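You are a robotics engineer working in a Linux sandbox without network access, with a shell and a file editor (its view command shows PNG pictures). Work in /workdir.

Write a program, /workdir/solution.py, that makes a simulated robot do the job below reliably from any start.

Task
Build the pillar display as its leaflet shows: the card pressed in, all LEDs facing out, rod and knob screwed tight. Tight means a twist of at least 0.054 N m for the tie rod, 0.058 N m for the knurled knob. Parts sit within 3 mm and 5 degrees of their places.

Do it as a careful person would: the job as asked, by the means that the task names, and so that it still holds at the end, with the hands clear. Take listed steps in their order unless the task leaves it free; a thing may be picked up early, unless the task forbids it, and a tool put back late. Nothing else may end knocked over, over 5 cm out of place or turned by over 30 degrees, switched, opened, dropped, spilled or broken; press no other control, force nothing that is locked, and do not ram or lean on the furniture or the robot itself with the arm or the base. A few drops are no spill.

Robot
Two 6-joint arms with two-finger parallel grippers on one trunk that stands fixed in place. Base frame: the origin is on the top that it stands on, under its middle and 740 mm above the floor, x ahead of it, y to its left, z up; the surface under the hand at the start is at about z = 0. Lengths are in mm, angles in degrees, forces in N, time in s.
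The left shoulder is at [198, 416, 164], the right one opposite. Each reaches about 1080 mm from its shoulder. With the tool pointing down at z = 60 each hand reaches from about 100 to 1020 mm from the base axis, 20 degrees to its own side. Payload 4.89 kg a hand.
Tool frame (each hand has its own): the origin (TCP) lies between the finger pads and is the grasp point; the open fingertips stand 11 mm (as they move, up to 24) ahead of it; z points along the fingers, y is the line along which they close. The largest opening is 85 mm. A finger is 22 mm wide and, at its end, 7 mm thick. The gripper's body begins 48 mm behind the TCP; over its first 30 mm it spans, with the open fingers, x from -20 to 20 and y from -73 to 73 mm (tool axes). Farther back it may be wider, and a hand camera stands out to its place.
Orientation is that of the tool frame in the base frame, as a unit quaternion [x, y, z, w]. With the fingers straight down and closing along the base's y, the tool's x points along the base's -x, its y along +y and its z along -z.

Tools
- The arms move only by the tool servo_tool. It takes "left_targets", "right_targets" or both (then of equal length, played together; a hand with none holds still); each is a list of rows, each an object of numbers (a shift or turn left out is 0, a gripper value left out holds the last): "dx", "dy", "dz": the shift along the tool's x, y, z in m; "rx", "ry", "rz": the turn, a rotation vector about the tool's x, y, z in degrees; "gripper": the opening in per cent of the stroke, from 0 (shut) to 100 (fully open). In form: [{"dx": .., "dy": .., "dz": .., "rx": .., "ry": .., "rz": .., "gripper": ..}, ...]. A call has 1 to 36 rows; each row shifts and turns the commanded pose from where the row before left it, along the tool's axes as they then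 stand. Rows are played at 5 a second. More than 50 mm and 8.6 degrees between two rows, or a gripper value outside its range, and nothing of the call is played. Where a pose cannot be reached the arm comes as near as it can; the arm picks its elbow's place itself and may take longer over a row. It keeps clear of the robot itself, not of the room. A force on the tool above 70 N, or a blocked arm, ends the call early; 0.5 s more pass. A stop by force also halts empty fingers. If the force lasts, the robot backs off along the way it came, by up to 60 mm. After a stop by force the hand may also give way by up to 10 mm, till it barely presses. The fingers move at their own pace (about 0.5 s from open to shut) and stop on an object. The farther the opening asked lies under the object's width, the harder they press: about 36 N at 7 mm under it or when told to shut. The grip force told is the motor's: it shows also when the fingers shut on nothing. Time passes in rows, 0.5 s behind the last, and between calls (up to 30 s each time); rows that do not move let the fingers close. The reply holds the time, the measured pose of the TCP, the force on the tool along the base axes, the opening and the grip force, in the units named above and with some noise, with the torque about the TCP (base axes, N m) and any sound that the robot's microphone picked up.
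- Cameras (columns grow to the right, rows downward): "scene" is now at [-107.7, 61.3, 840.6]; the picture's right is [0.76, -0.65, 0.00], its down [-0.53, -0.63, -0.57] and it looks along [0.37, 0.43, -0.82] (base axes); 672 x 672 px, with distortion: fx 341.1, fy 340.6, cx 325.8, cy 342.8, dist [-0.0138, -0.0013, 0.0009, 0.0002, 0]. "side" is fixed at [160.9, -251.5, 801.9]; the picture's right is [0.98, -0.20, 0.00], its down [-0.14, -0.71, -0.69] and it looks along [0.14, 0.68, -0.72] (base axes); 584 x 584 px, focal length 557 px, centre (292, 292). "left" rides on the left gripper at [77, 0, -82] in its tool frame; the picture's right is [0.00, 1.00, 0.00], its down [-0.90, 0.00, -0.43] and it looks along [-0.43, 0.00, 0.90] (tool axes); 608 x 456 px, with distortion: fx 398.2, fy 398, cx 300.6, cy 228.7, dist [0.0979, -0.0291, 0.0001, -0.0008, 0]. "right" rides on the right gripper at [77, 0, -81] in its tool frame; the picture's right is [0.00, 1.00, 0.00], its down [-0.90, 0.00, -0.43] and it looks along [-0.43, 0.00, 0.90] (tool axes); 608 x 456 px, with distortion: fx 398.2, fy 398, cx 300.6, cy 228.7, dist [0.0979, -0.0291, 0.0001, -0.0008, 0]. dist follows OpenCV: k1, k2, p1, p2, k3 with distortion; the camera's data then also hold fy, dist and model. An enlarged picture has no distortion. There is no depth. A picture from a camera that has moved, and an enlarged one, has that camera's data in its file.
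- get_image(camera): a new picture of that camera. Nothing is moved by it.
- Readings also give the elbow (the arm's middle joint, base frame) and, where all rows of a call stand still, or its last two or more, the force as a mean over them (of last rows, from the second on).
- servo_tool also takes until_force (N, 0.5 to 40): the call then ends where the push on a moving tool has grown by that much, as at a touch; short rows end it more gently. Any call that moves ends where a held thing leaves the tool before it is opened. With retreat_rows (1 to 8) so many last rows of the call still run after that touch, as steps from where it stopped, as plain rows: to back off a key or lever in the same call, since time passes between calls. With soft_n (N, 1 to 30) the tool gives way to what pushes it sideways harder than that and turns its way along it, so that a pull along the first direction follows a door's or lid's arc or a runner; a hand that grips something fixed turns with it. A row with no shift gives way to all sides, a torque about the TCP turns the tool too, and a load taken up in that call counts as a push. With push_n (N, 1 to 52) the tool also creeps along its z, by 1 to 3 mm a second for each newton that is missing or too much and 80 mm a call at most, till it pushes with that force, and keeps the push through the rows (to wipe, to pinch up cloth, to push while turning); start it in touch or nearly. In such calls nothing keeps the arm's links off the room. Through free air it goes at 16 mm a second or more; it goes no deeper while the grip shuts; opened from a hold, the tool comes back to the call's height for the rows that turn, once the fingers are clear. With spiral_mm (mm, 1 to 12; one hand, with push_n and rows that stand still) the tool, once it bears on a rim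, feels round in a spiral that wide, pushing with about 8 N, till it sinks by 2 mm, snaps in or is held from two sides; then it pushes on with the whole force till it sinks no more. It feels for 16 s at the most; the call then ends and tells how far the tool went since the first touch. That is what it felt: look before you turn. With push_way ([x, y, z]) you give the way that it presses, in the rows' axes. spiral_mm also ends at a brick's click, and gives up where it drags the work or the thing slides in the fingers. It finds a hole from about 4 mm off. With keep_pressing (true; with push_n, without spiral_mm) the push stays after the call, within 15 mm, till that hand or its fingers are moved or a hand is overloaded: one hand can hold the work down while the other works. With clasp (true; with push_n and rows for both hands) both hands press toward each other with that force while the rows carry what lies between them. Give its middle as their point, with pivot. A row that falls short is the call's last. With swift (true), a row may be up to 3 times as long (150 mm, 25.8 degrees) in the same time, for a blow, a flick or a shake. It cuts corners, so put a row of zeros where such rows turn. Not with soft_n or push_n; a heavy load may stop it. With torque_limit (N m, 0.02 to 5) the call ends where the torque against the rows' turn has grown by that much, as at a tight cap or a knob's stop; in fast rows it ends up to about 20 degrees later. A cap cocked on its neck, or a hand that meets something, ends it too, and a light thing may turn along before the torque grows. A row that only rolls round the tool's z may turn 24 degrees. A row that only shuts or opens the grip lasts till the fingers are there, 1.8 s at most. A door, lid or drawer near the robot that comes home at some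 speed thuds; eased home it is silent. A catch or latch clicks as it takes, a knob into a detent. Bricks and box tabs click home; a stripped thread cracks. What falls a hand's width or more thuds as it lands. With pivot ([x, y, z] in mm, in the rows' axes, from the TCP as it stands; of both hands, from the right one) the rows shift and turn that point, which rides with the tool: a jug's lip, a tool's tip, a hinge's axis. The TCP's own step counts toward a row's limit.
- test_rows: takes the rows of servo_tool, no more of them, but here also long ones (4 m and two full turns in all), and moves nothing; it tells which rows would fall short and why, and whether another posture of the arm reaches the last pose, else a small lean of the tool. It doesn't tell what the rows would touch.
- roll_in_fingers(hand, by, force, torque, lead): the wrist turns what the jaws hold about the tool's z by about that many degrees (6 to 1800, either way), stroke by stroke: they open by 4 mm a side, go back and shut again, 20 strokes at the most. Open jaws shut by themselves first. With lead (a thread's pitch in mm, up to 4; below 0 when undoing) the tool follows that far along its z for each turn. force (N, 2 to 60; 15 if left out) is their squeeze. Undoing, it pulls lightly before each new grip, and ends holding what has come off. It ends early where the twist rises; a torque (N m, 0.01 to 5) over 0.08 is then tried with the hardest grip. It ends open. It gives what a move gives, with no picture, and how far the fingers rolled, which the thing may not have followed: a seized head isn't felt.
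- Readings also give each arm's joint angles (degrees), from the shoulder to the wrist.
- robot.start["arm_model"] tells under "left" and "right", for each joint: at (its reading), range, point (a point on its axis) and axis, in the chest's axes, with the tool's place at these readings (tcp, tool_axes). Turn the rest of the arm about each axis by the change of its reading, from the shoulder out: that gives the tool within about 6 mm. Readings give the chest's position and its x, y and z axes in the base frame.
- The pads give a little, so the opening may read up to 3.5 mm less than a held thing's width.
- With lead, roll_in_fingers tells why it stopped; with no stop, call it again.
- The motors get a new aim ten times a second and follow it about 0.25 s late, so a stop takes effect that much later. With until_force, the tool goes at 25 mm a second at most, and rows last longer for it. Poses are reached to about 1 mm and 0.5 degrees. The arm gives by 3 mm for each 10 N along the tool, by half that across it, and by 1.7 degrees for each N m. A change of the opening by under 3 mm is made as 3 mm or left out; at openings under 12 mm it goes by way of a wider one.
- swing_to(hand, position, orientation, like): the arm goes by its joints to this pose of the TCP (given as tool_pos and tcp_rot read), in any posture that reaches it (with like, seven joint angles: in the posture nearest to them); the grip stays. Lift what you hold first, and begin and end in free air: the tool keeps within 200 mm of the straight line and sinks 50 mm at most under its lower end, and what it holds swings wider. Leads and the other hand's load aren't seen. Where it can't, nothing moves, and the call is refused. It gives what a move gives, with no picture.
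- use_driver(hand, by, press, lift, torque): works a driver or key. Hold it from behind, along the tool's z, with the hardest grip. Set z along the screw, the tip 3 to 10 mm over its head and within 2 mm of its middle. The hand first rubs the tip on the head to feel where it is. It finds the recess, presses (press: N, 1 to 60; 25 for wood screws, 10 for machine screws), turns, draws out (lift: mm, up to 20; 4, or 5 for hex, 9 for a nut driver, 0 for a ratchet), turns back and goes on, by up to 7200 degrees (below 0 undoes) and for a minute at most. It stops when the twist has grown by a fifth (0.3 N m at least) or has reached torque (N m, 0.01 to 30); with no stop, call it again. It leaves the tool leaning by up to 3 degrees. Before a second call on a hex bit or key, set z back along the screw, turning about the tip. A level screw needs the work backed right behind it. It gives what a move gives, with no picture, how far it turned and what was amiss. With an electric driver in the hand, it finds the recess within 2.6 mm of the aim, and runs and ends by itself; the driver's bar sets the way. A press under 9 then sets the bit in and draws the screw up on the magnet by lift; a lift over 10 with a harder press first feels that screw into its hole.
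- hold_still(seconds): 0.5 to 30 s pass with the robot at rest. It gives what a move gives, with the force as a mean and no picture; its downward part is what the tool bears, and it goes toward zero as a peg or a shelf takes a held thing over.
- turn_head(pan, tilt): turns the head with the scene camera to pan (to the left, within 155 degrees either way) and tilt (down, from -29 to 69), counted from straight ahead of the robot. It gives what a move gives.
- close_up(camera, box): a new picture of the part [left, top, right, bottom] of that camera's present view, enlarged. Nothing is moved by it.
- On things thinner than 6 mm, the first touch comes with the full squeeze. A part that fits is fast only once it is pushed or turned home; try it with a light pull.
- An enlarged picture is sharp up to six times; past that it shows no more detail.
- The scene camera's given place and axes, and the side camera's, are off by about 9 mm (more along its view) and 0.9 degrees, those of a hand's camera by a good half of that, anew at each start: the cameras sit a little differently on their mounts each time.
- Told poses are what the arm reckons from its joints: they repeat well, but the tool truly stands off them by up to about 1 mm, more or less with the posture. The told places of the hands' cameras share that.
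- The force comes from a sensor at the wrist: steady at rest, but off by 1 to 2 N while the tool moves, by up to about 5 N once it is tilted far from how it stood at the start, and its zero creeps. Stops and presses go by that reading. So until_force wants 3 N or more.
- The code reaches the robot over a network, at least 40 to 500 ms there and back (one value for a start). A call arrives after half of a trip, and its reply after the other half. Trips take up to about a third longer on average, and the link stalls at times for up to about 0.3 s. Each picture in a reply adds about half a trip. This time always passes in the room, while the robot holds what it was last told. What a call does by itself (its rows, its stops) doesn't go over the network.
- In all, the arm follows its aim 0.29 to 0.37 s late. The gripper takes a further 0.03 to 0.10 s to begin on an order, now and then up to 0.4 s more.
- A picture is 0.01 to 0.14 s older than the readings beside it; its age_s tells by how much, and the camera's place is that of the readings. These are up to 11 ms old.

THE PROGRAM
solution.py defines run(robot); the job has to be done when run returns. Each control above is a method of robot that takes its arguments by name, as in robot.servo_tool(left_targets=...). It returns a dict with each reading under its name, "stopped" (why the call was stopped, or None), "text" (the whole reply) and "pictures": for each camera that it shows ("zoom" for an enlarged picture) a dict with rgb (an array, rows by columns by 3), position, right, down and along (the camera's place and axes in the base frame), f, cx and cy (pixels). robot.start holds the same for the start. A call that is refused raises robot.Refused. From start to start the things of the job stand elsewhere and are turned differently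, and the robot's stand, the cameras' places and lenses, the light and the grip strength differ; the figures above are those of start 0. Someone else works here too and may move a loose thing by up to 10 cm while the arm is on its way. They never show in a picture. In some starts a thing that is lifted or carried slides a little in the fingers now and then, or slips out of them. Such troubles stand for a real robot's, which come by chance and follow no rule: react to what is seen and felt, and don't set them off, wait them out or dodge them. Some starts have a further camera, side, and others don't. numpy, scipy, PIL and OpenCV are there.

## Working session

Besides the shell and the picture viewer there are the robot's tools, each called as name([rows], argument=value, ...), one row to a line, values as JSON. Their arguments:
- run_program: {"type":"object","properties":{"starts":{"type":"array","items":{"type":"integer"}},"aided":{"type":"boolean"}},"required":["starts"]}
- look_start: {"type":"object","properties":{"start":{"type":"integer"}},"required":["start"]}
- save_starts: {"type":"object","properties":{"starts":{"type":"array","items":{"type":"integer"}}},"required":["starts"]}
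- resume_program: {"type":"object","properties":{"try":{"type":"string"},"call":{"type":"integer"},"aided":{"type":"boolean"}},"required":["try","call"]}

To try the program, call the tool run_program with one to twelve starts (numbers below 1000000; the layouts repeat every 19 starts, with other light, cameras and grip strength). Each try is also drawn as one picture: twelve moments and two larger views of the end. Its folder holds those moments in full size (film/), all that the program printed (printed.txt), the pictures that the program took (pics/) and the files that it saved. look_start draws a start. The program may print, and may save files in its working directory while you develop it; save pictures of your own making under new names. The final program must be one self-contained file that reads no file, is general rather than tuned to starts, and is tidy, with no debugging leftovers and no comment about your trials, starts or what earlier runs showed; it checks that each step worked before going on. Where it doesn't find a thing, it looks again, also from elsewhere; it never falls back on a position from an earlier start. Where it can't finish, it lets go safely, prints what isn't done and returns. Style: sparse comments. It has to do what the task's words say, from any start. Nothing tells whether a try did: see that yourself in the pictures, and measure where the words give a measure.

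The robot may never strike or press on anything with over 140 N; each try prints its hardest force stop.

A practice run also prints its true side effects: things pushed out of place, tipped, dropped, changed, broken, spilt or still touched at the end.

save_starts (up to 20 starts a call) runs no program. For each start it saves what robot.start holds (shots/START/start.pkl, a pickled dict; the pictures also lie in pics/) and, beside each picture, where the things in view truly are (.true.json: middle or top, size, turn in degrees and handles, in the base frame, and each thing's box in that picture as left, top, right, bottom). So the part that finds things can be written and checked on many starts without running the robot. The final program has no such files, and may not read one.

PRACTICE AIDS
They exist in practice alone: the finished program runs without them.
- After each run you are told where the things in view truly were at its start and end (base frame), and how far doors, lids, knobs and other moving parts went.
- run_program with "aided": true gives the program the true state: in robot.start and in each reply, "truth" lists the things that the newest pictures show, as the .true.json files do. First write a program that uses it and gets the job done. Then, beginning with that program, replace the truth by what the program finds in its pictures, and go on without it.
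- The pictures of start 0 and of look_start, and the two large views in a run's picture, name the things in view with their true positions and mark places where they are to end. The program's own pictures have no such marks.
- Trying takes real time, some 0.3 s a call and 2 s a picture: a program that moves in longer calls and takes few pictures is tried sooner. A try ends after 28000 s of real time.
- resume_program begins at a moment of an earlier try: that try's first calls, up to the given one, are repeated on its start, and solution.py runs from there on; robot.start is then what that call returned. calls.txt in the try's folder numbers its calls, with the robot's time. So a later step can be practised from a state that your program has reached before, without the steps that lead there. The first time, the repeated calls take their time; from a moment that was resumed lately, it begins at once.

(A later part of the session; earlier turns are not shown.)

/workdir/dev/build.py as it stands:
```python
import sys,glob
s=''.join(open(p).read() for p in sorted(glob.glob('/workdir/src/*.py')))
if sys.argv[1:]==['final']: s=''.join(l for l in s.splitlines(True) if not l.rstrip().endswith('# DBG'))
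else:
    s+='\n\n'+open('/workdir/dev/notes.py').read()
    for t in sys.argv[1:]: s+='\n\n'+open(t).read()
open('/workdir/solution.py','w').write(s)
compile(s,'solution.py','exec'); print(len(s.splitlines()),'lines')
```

run_program(starts=[58,68,71,78,79,80], aided=true)

```text
start 58: the program ran to its end; ended at 611 s after 271 calls; force stops 0; side effects: none; picture: runs/043_start58/film.png
truly, at the start (base frame, mm): pillar base middle [257.0, -7.0, 21.0], turned -76.0 degrees; corner post middle [175.0, 256.0, 75.0], turned -71.0 degrees; corner post middle [194.0, 205.0, 75.0], turned -71.0 degrees; corner post middle [236.0, 278.0, 75.0], turned -71.0 degrees; corner post middle [254.0, 226.0, 75.0], turned -71.0 degrees; narrow led module middle [242.0, -229.0, 64.0], turned -88.0 degrees; narrow led module middle [296.0, -227.0, 64.0], turned -88.0 degrees; narrow led module middle [350.0, -225.0, 64.0], turned -88.0 degrees; narrow led module middle [404.0, -223.0, 64.0], turned -88.0 degrees; pillar cap middle [208.0, -375.0, 13.0], turned -81.0 degrees; player card middle [273.0, 174.0, 34.0], turned -71.0 degrees; tie rod middle [209.0, 154.0, 83.0], turned -71.0 degrees; knurled knob middle [120.0, -109.0, 9.0], turned 37.0 degrees; pillar leaflet middle [562.0, 93.0, 133.0], turned -87.0 degrees; carrying handle middle [421.0, -570.0, 26.0], turned -90.0 degrees; side lock middle [359.0, -538.0, 16.0], turned -90.0 degrees
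truly, at the end (base frame, mm): pillar base middle [257.0, -7.0, 21.0], turned -76.0 degrees; corner post middle [176.0, 256.0, 75.0], turned -70.0 degrees; corner post middle [194.0, 205.0, 75.0], turned -70.0 degrees; corner post middle [236.0, 278.0, 75.0], turned -70.0 degrees; corner post middle [254.0, 226.0, 75.0], turned -70.0 degrees; narrow led module middle [242.0, -229.0, 64.0], turned -88.0 degrees; narrow led module middle [296.0, -227.0, 64.0], turned -88.0 degrees; narrow led module middle [350.0, -225.0, 64.0], turned -88.0 degrees; narrow led module middle [404.0, -223.0, 64.0], turned -88.0 degrees; pillar cap middle [208.0, -375.0, 13.0], turned -81.0 degrees; player card middle [296.0, 30.0, 39.0], turned 107.0 degrees; tie rod middle [209.0, 154.0, 83.0], turned -70.0 degrees; knurled knob middle [120.0, -109.0, 9.0], turned 37.0 degrees; post holder middle [224.0, 215.0, 14.0], turned -70.0 degrees; pillar leaflet middle [562.0, 93.0, 133.0], turned -87.0 degrees; module holder middle [323.0, -226.0, 14.0], turned -88.0 degrees
Trying again: injected.
Trying again: the card has slid in the fingers.
Trying again: the card has slid in the fingers.
Trying again: the card has slid in the fingers.
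Trying again: the base has to be looked at again.
Trying again: the card has slid in the fingers.
Trying again: the right arm has no free path.
Trying again: the right arm has no free path.
Trying again: the right arm has no free path.
Trying again: the right arm has no free path.
Trying again: the right arm has no free path.
Trying again: the right arm has no free path.
Trying again: the right arm has no free path.
Stopped the card cannot be set down ['card', 'rod', 'post', 'post', 'post', 'post', 'module', 'module', 'module', 'module', 'cap', 'knob']
MB 491 cpu 119

start 68: the program ran to its end; ended at 889 s after 312 calls; force stops 0; side effects: none; picture: runs/043_start68/film.png
truly, at the start (base frame, mm): pillar base middle [299.0, 527.0, 21.0], turned 90.0 degrees; corner post middle [291.0, 751.0, 75.0], turned -93.0 degrees; corner post middle [288.0, 696.0, 75.0], turned -93.0 degrees; corner post middle [355.0, 748.0, 75.0], turned -93.0 degrees; corner post middle [352.0, 693.0, 75.0], turned -93.0 degrees; narrow led module middle [232.0, 382.0, 64.0], turned -98.0 degrees; narrow led module middle [285.0, 374.0, 64.0], turned -98.0 degrees; narrow led module middle [339.0, 367.0, 64.0], turned -98.0 degrees; narrow led module middle [392.0, 359.0, 64.0], turned -98.0 degrees; pillar cap middle [97.0, 219.0, 13.0], turned -119.0 degrees; player card middle [349.0, 638.0, 34.0], turned -93.0 degrees; tie rod middle [282.0, 643.0, 83.0], turned -93.0 degrees; knurled knob middle [405.0, 491.0, 9.0], turned -46.0 degrees; pillar leaflet middle [575.0, 575.0, 133.0], turned -90.0 degrees; carrying handle middle [421.0, -20.0, 26.0], turned -90.0 degrees; side lock middle [359.0, 12.0, 16.0], turned -90.0 degrees
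truly, at the end (base frame, mm): pillar base middle [299.0, 527.0, 21.0], turned 90.0 degrees; corner post middle [336.0, 490.0, 85.0], turned -180.0 degrees; corner post middle [336.0, 565.0, 85.0], turned -90.0 degrees; corner post middle [261.0, 490.0, 85.0], turned 180.0 degrees; corner post middle [261.0, 565.0, 85.0], turned 0.0 degrees; narrow led module middle [336.0, 527.0, 94.0], turned 90.0 degrees; narrow led module middle [332.0, 368.0, 64.0], turned -98.0 degrees; narrow led module middle [386.0, 361.0, 64.0], turned -98.0 degrees; narrow led module middle [440.0, 353.0, 64.0], turned -98.0 degrees; pillar cap middle [97.0, 219.0, 13.0], turned -119.0 degrees; player card middle [282.0, 528.0, 65.0], turned 90.0 degrees; tie rod middle [299.0, 527.0, 105.0], turned -131.0 degrees; knurled knob middle [405.0, 491.0, 9.0], turned -46.0 degrees; post holder middle [320.0, 695.0, 14.0], turned -93.0 degrees
Trying again: the card is not where it was seen.
Trying again: injected.
Trying again: the rack has to be looked at again.
Trying again: the rack has to be looked at again.
Trying again: the rack has to be looked at again.
Trying again: the rack has to be looked at again.
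Trying again: the rack has to be looked at again.
Stopped the rack has to be looked at again ['module', 'module', 'module', 'cap', 'knob']
MB 518 cpu 135

start 71: the program ran to its end; ended at 2551 s after 805 calls; force stops 0; side effects: pillar module was dropped, not set down; pillar post was dropped, not set down; pillar post was dropped, not set down; picture: runs/043_start71/film.png
truly, at the start (base frame, mm): pillar base middle [218.0, 65.0, 21.0], turned -93.0 degrees; corner post middle [197.0, 319.0, 75.0], turned -77.0 degrees; corner post middle [209.0, 266.0, 75.0], turned -77.0 degrees; corner post middle [259.0, 334.0, 75.0], turned -77.0 degrees; corner post middle [271.0, 280.0, 75.0], turned -77.0 degrees; narrow led module middle [132.0, -146.0, 64.0], turned -64.0 degrees; narrow led module middle [181.0, -122.0, 64.0], turned -64.0 degrees; narrow led module middle [229.0, -98.0, 64.0], turned -64.0 degrees; narrow led module middle [278.0, -74.0, 64.0], turned -64.0 degrees; pillar cap middle [174.0, -307.0, 13.0], turned 175.0 degrees; player card middle [284.0, 227.0, 34.0], turned -77.0 degrees; tie rod middle [218.0, 213.0, 83.0], turned -77.0 degrees; knurled knob middle [364.0, -294.0, 9.0], turned 134.0 degrees; pillar leaflet middle [475.0, 24.0, 133.0], turned -97.0 degrees; carrying handle middle [421.0, -470.0, 26.0], turned -90.0 degrees; side lock middle [359.0, -438.0, 16.0], turned -90.0 degrees
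truly, at the end (base frame, mm): pillar base middle [218.0, 65.0, 21.0], turned -93.0 degrees; corner post middle [257.0, 101.0, 85.0], turned -3.0 degrees; corner post middle [179.0, 30.0, 85.0], turned 177.0 degrees; corner post middle [253.0, 26.0, 85.0], turned -93.0 degrees; corner post middle [183.0, 105.0, 85.0], turned -93.0 degrees; narrow led module middle [216.0, 27.0, 94.0], turned -4.0 degrees; narrow led module middle [180.0, 67.0, 94.0], turned -93.0 degrees; narrow led module middle [526.0, 309.0, 7.0], turned -111.0 degrees; narrow led module middle [255.0, 63.0, 94.0], turned 87.0 degrees; pillar cap middle [174.0, -307.0, 13.0], turned 175.0 degrees; player card middle [235.0, 64.0, 65.0], turned -94.0 degrees; tie rod middle [218.0, 65.0, 105.0], turned -86.0 degrees; knurled knob middle [364.0, -294.0, 9.0], turned 134.0 degrees; pillar leaflet middle [475.0, 24.0, 133.0], turned -97.0 degrees; post holder middle [240.0, 273.0, 14.0], turned -77.0 degrees; module holder middle [245.0, -138.0, 14.0], turned -52.0 degrees
Trying again: the holder has to be looked at again.
Trying again: injected.
Trying again: the card left the fingers.
Trying again: injected.
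Trying again: injected.
Trying again: the base has to be looked at again.
Trying again: the base stands otherwise than it was thought to.
Trying again: injected.
Trying again: the module could not be taken where it lay.
Trying again: the module could not be taken where it lay.
Trying again: the fingers missed the module.
Trying again: the module left the fingers.
Trying again: the rack has to be looked at again.
Trying again: the right arm has no free path.
Trying again: the right arm has no free path.
Trying again: the rack has to be looked at again.
Trying again: the module left the fingers.
Trying again: the right arm has no free path.
Trying again: the module could not be taken where it lay.
Trying again: the right arm has no free path.
Trying again: the module could not be taken where it lay.
Trying again: the right arm has no free path.
Trying again: no place to look from.
Trying again: no place to look from.
Trying again: no place to look from.
Trying again: no place to look from.
Trying again: no place to look from.
Stopped no place to look from ['module', 'cap', 'knob']
MB 787 cpu 709

start 78: the program ran to its end; ended at 12812 s after 3228 calls; force stops 1, the hardest at 70 N; side effects: none; picture: runs/043_start78/film.png
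truly, at the start (base frame, mm): pillar base middle [356.0, -71.0, 21.0], turned 153.0 degrees; corner post middle [326.0, 226.0, 75.0], turned -102.0 degrees; corner post middle [315.0, 172.0, 75.0], turned -102.0 degrees; corner post middle [389.0, 212.0, 75.0], turned -102.0 degrees; corner post middle [378.0, 158.0, 75.0], turned -102.0 degrees; narrow led module middle [310.0, -230.0, 64.0], turned -99.0 degrees; narrow led module middle [363.0, -239.0, 64.0], turned -99.0 degrees; narrow led module middle [416.0, -248.0, 64.0], turned -99.0 degrees; narrow led module middle [470.0, -256.0, 64.0], turned -99.0 degrees; pillar cap middle [489.0, -412.0, 13.0], turned 26.0 degrees; player card middle [367.0, 105.0, 34.0], turned -102.0 degrees; tie rod middle [301.0, 120.0, 83.0], turned -102.0 degrees; knurled knob middle [169.0, -167.0, 9.0], turned -170.0 degrees; pillar leaflet middle [627.0, -54.0, 133.0], turned -90.0 degrees; carrying handle middle [471.0, -620.0, 26.0], turned -90.0 degrees; lock holder middle [435.0, -620.0, 7.0], turned -90.0 degrees
truly, at the end (base frame, mm): pillar base middle [356.0, -71.0, 21.0], turned 153.0 degrees; corner post middle [407.0, -55.0, 85.0], turned -117.0 degrees; corner post middle [340.0, -21.0, 85.0], turned -117.0 degrees; corner post middle [306.0, -88.0, 85.0], turned -117.0 degrees; corner post middle [373.0, -121.0, 85.0], turned -117.0 degrees; narrow led module middle [203.0, -94.0, 7.0], turned -18.0 degrees; narrow led module middle [363.0, -238.0, 64.0], turned -99.0 degrees; narrow led module middle [416.0, -246.0, 64.0], turned -99.0 degrees; narrow led module middle [469.0, -257.0, 64.0], turned -99.0 degrees; pillar cap middle [489.0, -412.0, 13.0], turned 26.0 degrees; player card middle [349.0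, -87.0, 65.0], turned -27.0 degrees; tie rod middle [356.0, -71.0, 105.0], turned -38.0 degrees; knurled knob middle [169.0, -167.0, 9.0], turned -170.0 degrees; module holder middle [390.0, -243.0, 14.0], turned -99.0 degrees; post holder middle [347.0, 165.0, 14.0], turned -102.0 degrees
dule could not be taken where it lay.
Trying again: the fingers missed the module.
Trying again: the module is not where it was seen.
Trying again: the left arm has no free path.
Trying again: the module is not where it was seen.
Trying again: the module could not be taken where it lay.
Trying again: the fingers missed the module.
Trying again: the fingers missed the module.
Trying again: the fingers missed the module.
Trying again: the module is not where it was seen.
Trying again: the fingers missed the module.
Trying again: the module could not be taken where it lay.
Trying again: the left arm has no free path.
Trying again: the fingers missed the module.
Trying again: the right arm did not get there: it fell short.
Trying again: the fingers missed the module.
Trying again: the module is not where it was seen.
Trying again: the fingers missed the module.
Trying again: the fingers missed the module.
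Trying again: the fingers missed the module.
Trying again: the fingers missed the module.
Trying again: the module could not be taken where it lay.
Trying again: the fingers missed the module.
Trying again: the fingers missed the module.
Trying again: the right arm did not get there: it fell short.
Trying again: the fingers missed the module.
Trying again: the module could not be taken where it lay.
Trying again: the module is not where it was seen.
Trying again: the left arm has no free path.
Trying again: the module is not where it was seen.
Trying again: the module could not be taken where it lay.
Trying again: the fingers missed the module.
Trying again: the fingers missed the module.
Trying again: the module could not be taken where it lay.
Trying again: the fingers missed the module.
Trying again: the fingers missed the module.
Trying again: the module is not where it was seen.
Trying again: the module is not where it was seen.
Trying again: the fingers missed the module.
Trying again: the fingers missed the module.
Trying again: the fingers missed the module.
Trying again: the module could not be taken where it lay.
Trying again: the fingers missed the module.
Trying again: the fallen module was not found.
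Trying again: the fingers missed the module.
Trying again: the right arm did not get there: it fell short.
Trying again: the fingers missed the module.
Trying again: the fingers missed the module.
Trying again: the fingers missed the module.
Stopped too many attempts have failed ['module', 'module', 'module', 'module', 'cap', 'knob']
MB 862 cpu 3544

start 79: the program ran to its end; ended at 435 s after 146 calls; force stops 0; side effects: none; picture: runs/043_start79/film.png
truly, at the start (base frame, mm): pillar base middle [235.0, 230.0, 21.0], turned 69.0 degrees; corner post middle [395.0, 384.0, 75.0], turned -92.0 degrees; corner post middle [393.0, 329.0, 75.0], turned -92.0 degrees; corner post middle [459.0, 382.0, 75.0], turned -92.0 degrees; corner post middle [457.0, 327.0, 75.0], turned -92.0 degrees; narrow led module middle [299.0, -5.0, 64.0], turned -84.0 degrees; narrow led module middle [353.0, 1.0, 64.0], turned -84.0 degrees; narrow led module middle [407.0, 7.0, 64.0], turned -84.0 degrees; narrow led module middle [461.0, 12.0, 64.0], turned -84.0 degrees; pillar cap middle [157.0, -116.0, 13.0], turned 13.0 degrees; player card middle [456.0, 272.0, 34.0], turned -92.0 degrees; tie rod middle [388.0, 276.0, 83.0], turned -92.0 degrees; knurled knob middle [361.0, -285.0, 9.0], turned 105.0 degrees; post holder middle [425.0, 328.0, 14.0], turned -92.0 degrees; pillar leaflet middle [611.0, 151.0, 133.0], turned -89.0 degrees; module holder middle [380.0, 4.0, 14.0], turned -84.0 degrees
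truly, at the end (base frame, mm): pillar base middle [235.0, 230.0, 21.0], turned 69.0 degrees; corner post middle [395.0, 384.0, 75.0], turned -91.0 degrees; corner post middle [393.0, 329.0, 75.0], turned -92.0 degrees; corner post middle [459.0, 382.0, 75.0], turned -91.0 degrees; corner post middle [457.0, 327.0, 75.0], turned -92.0 degrees; narrow led module middle [299.0, -5.0, 64.0], turned -84.0 degrees; narrow led module middle [353.0, 1.0, 64.0], turned -84.0 degrees; narrow led module middle [407.0, 7.0, 64.0], turned -84.0 degrees; narrow led module middle [461.0, 12.0, 64.0], turned -84.0 degrees; pillar cap middle [157.0, -116.0, 13.0], turned 13.0 degrees; player card middle [220.0, 237.0, 65.0], turned 70.0 degrees; tie rod middle [389.0, 277.0, 83.0], turned -91.0 degrees; knurled knob middle [361.0, -285.0, 9.0], turned 105.0 degrees; post holder middle [425.0, 328.0, 14.0], turned -91.0 degrees; module holder middle [380.0, 4.0, 14.0], turned -84.0 degrees; pillar leaflet middle [611.0, 151.0, 133.0], turned -89.0 degrees
Trying again: injected.
Trying again: no place to look from.
Trying again: no place to look from.
Trying again: no place to look from.
Trying again: no place to look from.
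Trying again: no place to look from.
Stopped no place to look from ['rod', 'post', 'post', 'post', 'post', 'module', 'module', 'module', 'module', 'cap', 'knob']
MB 475 cpu 151

start 80: the program ran to its end; ended at 6363 s after 1624 calls; force stops 0; side effects: none; picture: runs/043_start80/film.png
truly, at the start (base frame, mm): pillar base middle [349.0, 54.0, 21.0], turned -154.0 degrees; corner post middle [224.0, 328.0, 75.0], turned -91.0 degrees; corner post middle [223.0, 273.0, 75.0], turned -91.0 degrees; corner post middle [288.0, 327.0, 75.0], turned -91.0 degrees; corner post middle [287.0, 272.0, 75.0], turned -91.0 degrees; narrow led module middle [237.0, -103.0, 64.0], turned -92.0 degrees; narrow led module middle [291.0, -105.0, 64.0], turned -92.0 degrees; narrow led module middle [345.0, -107.0, 64.0], turned -92.0 degrees; narrow led module middle [399.0, -108.0, 64.0], turned -92.0 degrees; pillar cap middle [135.0, -257.0, 13.0], turned 144.0 degrees; player card middle [286.0, 217.0, 34.0], turned -91.0 degrees; tie rod middle [219.0, 220.0, 83.0], turned -91.0 degrees; knurled knob middle [178.0, -4.0, 9.0], turned -139.0 degrees; pillar leaflet middle [570.0, 154.0, 133.0], turned -88.0 degrees; module holder middle [318.0, -106.0, 14.0], turned -92.0 degrees; post holder middle [255.0, 273.0, 14.0], turned -91.0 degrees
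truly, at the end (base frame, mm): pillar base middle [349.0, 54.0, 21.0], turned -154.0 degrees; corner post middle [332.0, 3.0, 85.0], turned -154.0 degrees; corner post middle [399.0, 36.0, 85.0], turned -154.0 degrees; corner post middle [298.0, 71.0, 85.0], turned -154.0 degrees; corner post middle [366.0, 104.0, 85.0], turned -154.0 degrees; narrow led module middle [314.0, 37.0, 94.0], turned -64.0 degrees; narrow led module middle [468.0, 15.0, 15.0], turned 3.0 degrees; narrow led module middle [344.0, -108.0, 64.0], turned -92.0 degrees; narrow led module middle [398.0, -109.0, 64.0], turned -92.0 degrees; pillar cap middle [135.0, -257.0, 13.0], turned 144.0 degrees; player card middle [356.0, 38.0, 65.0], turned -154.0 degrees; tie rod middle [349.0, 54.0, 105.0], turned 82.0 degrees; knurled knob middle [178.0, -4.0, 9.0], turned -139.0 degrees; pillar leaflet middle [577.0, 155.0, 133.0], turned -87.0 degrees; module holder middle [317.0, -106.0, 14.0], turned -92.0 degrees; post holder middle [255.0, 273.0, 14.0], turned -91.0 degrees
Trying again: injected.
Trying again: the card left the fingers.
Trying again: injected.
Trying again: the left arm has no free path.
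Trying again: the left arm has no free path.
Trying again: injected.
Trying again: the post could not be taken where it lay.
Trying again: the base has to be looked at again.
Trying again: the holder has to be looked at again.
Trying again: the rack has to be looked at again.
Trying again: injected.
Trying again: the fingers missed the module.
Trying again: the module could not be taken where it lay.
Trying again: the module is not where it was seen.
Trying again: the fingers missed the module.
Trying again: the module is not where it was seen.
Trying again: the module could not be taken where it lay.
Trying again: the module could not be taken where it lay.
Trying again: the module could not be taken where it lay.
Trying again: the fingers missed the module.
Trying again: the module is not where it was seen.
Trying again: the fingers missed the module.
Trying again: the module could not be taken where it lay.
Trying again: the module could not be taken where it lay.
Trying again: the fingers missed the module.
Trying again: the fingers missed the module.
Trying again: the fingers missed the module.
Trying again: the module could not be taken where it lay.
Trying again: the module could not be taken where it lay.
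Trying again: the module left the fingers.
Trying again: the fingers missed the module.
Trying again: the module is not where it was seen.
Trying again: the right arm did not get there: it fell short.
Trying again: the module is not where it was seen.
Trying again: the right arm did not get there: it fell short.
Trying again: the right arm did not get there: it fell short.
Trying again: the right arm did not get there: it fell short.
Stopped the right arm did not get there: it fell short ['module', 'module', 'module', 'cap', 'knob']
MB 860 cpu 1766
```

```bash
cd /workdir && python3 dev/build.py && grep -v " spot \| cal \| orient " runs/043_start58/log.txt | cut -c1-175 | sed -n 6,80p
```

```text
2618 lines
129 look rack n=59 s=0.94 [2.99 1.07 0.09 0.   0.   0.12] #6
139 look holder n=80 s=0.73 [ 2.12  0.85 -0.06  0.    0.    0.1 ] #7
139 leaflet [562.  99. -86.]
139 room [0. 0.] [0. 0.]
139 choose card right 3.0 base [ 0. 17. 36.] 7 22
149 look holder n=72 s=0.95 [-0.16  0.33  0.04  0.    0.   -0.06] #8
155 pin card 0.00 [-0.67  0.09 -0.09 -0.52  0.13  0.03] TRUE [1.1 0.  0.6] tilt 1 n=131 s=0.87 [-0.62  0.31 -0.09 -0.52  0.13  0.03] #9
162 seize card False 6.9 [ 0.15  0.13 -0.24 -0.07  0.06 -0.39] [-1.73 -0.43 -0.05]
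164 hand card 1 [ 0.24  0.01 -0.26 -0.   -0.19  0.  ] TRUE [ 0.3 -0.3 -0.3] tilt 1 n=120 s=0.00 [0. 0. 0. 0. 0. 0.] #10
167 INJECT drop card [278. 131. 271.]
171 dropped card [275.8  135.02 213.69]
174 trouble injected
194 far card [276. 135.] 0.77 0.76 0.76 #11
219 near card 0.60 TRUE [-0.2  0.2  0.1] tilt 90 #12
219 found card None True 0 [252.7  137.91   3.27  87.46  19.3   19.61] TRUE [-0.2  0.2  0.1] tilt 90
219 choose card left 32.2 base [ 0. 17. 36.] 40 45
256 eye left 5 [ 0.13  3.01  1.16  0.16 -0.15 -0.12  0.14 -0.03 -0.11 -0.01] 0.16
256 eye left 5 [ 0.13  3.    1.16  0.16 -0.15 -0.12  0.    0.   -0.11  0.  ] 0.16
256 eye left 5 [ 0.13  3.    1.16  0.16 -0.15 -0.12  0.   -0.   -0.11 -0.  ] 0.16
267 pin2 card 0.52 [-0.38  2.3   0.74  3.54  0.33 -0.71] TRUE [-0.2  0.2  0.1] tilt 90 n=220 s=0.72 [-0.23 -0.32  0.02  0.    0.    0.  ] #18
273 seize card False 39.9 [-0.03 -0.37 -0.01 -0.16  0.01  0.03] [ 2.29 -2.   -1.06]
285 look base n=209 s=0.93 [-0.39 -0.13  0.33  0.    0.    0.08] #19
285 hand card 1 [ 0.    0.2   0.61  0.78 -0.    0.  ] TRUE [ 0.2  0.2 -1. ] tilt 4 n=96 s=0.00 [0. 0. 0. 0. 0. 0.] #20
291 over card [0 0] [ 0.27  0.48 11.29  0.07  0.22  0.14]
293 touch card True [-0.03  0.59  7.75 -0.09  0.13  0.19] [ 3.2 -3.5  1.2] TRUE [23.1 -0.8 35. ] tilt 4
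293 there base n=154 s=0.85 [-0.13  0.44  0.09  0.07  0.13 -0.12] #21
296 card 15 7.9 None [ 2.2 -3.5  1.8]
298 pull 0.98 1.17
302 over card [1.8 0. ] [-0.12 -0.46 10.51  0.29 -0.09 -0.24]
304 touch card True [ 1.82 -0.37  7.46  0.14 -0.08 -0.23] [ 3.3 -3.6  1.3] TRUE [-2.1  1.1 -0.8] tilt 5
306 card 15 7.6 None [ 2.8 -3.9  1.1]
309 pull 0.55 0.9500000000000001
312 over card [-1.8  0. ] [-0.34 -0.8  10.37  0.12 -0.24 -0.04]
315 touch card True [-2.05 -0.61  7.32 -0.02 -0.12 -0.07] [ 3.5 -3.8  0.1] TRUE [ 1.8  1.3 -0.6] tilt 5
317 card 15 7.2 None [ 3.4 -3.6 -0.3]
320 pull 0.55 0.9
323 over card [-0.9  1.6] [ 0.11  0.3  10.46  0.41  0.04 -0.17]
325 touch card True [-0.93  1.99  6.95  0.43  0.19 -0.11] [ 3.9 -3.5  1.1] TRUE [ 0.5 -1.1 -0.3] tilt 5
327 card 15 7.2 None [ 3.4 -3.9  0.5]
330 pull -0.09 0.41000000000000003
333 over card [-0.9 -1.6] [ 0.03 -0.74  9.93  0.22 -0.25 -0.03]
335 touch card True [-0.95 -2.23 -1.03  0.12 -0.24 -0.04] [ 3.4 -3.2  1.4] TRUE [0.8 3.  7.7] tilt 5
337 card 15 -0.7 None [ 2.9 -3.1  1.9]
339 card 24 -0.8 None [ 2.3 -3.7  1.4]
342 pull 0.74 1.44
345 trouble the card has slid in the fingers
348 look base n=209 s=0.93 [ 0.01  0.2  -0.13  0.    0.   -0.04] #22
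348 hand card 1 [-0.01 -0.47  0.12 -0.37 -0.   -0.  ] TRUE [-0.  -0.4 -0.9] tilt 8 n=97 s=0.00 [0. 0. 0. 0. 0. 0.] #23
353 over card [0 0] [ 0.28 -0.06 10.8   0.4  -0.03  0.38]
356 touch card True [ 0.46  0.17  7.55 -0.01 -0.03  0.29] [ 3.8 -3.8  0.6] TRUE [21.3 -2.2 35.6] tilt 8
356 there base n=134 s=0.88 [-0.01  0.27  0.35  0.08  0.12 -0.04] #24
358 card 15 7.4 None [ 2.7 -3.7  0.9]
361 pull 0.16 0.14
364 over card [1.8 0. ] [-0.25 -0.03 10.3   0.41  0.1  -0.17]
367 touch card True [ 1.6  -0.13  7.7   0.4  -0.   -0.13] [ 3.3 -3.8  0.8] TRUE [-1.   0.6 -1.6] tilt 8
369 card 15 7.5 None [ 2.3 -2.9  1.4]
372 pull -0.06 0.6299999999999999
375 over card [-1.8  0. ] [ 0.13 -0.5  10.5  -0.12 -0.06  0.18]
377 touch card True [-1.36 -0.06  7.5  -0.12 -0.06  0.18] [ 3.8 -3.7  1.1] TRUE [ 2.   0.3 -1.4] tilt 8
379 card 15 7.3 None [ 3.3 -4.4  1.5]
382 pull 0.02 0.32
385 over card [-0.9  1.6] [-0.68  0.09  9.88  0.18  0.27  0.15]
388 touch card True [-1.23  2.    7.33  0.05  0.1  -0.28] [ 4.  -3.1  0.8] TRUE [ 1.8 -1.7 -1.2] tilt 8
390 card 15 7.1 None [ 3.1 -3.1  1.2]
393 pull -0.14 0.72
396 over card [-0.9 -1.6] [ 0.03 -0.46 10.19  0.16  0.16  0.19]
398 touch card True [-0.8  -2.07  0.09 -0.11  0.04  0.13] [ 4.2 -3.2 -0.6] TRUE [1.4 2.3 6. ] tilt 8
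400 card 15 -1.0 None [ 2.8 -3.4  1.5]
402 card 24 -1.0 None [ 2.4 -3.4  1.8]
405 pull 0.96 1.47
408 trouble the card has slid in the fingers
410 look base n=209 s=0.93 [-0.07  0.03  0.33  0.    0.    0.04] #25
410 hand card 1 [-0.   -0.44  0.19 -0.37  0.   -0.  ] TRUE [ 0.1  0.2 -0.9] tilt 11 n=99 s=0.00 [0. 0. 0. 0. 0. 0.] #26
416 over card [0 0] [-0.02 -0.18 11.48  0.41  0.19  0.11]
418 touch card True [-0.38 -0.67 -0.63 -0.07  0.06 -0.06] [ 3.6 -3.3 -0.1] TRUE [22.4 -0.3 42.3] tilt 11
```

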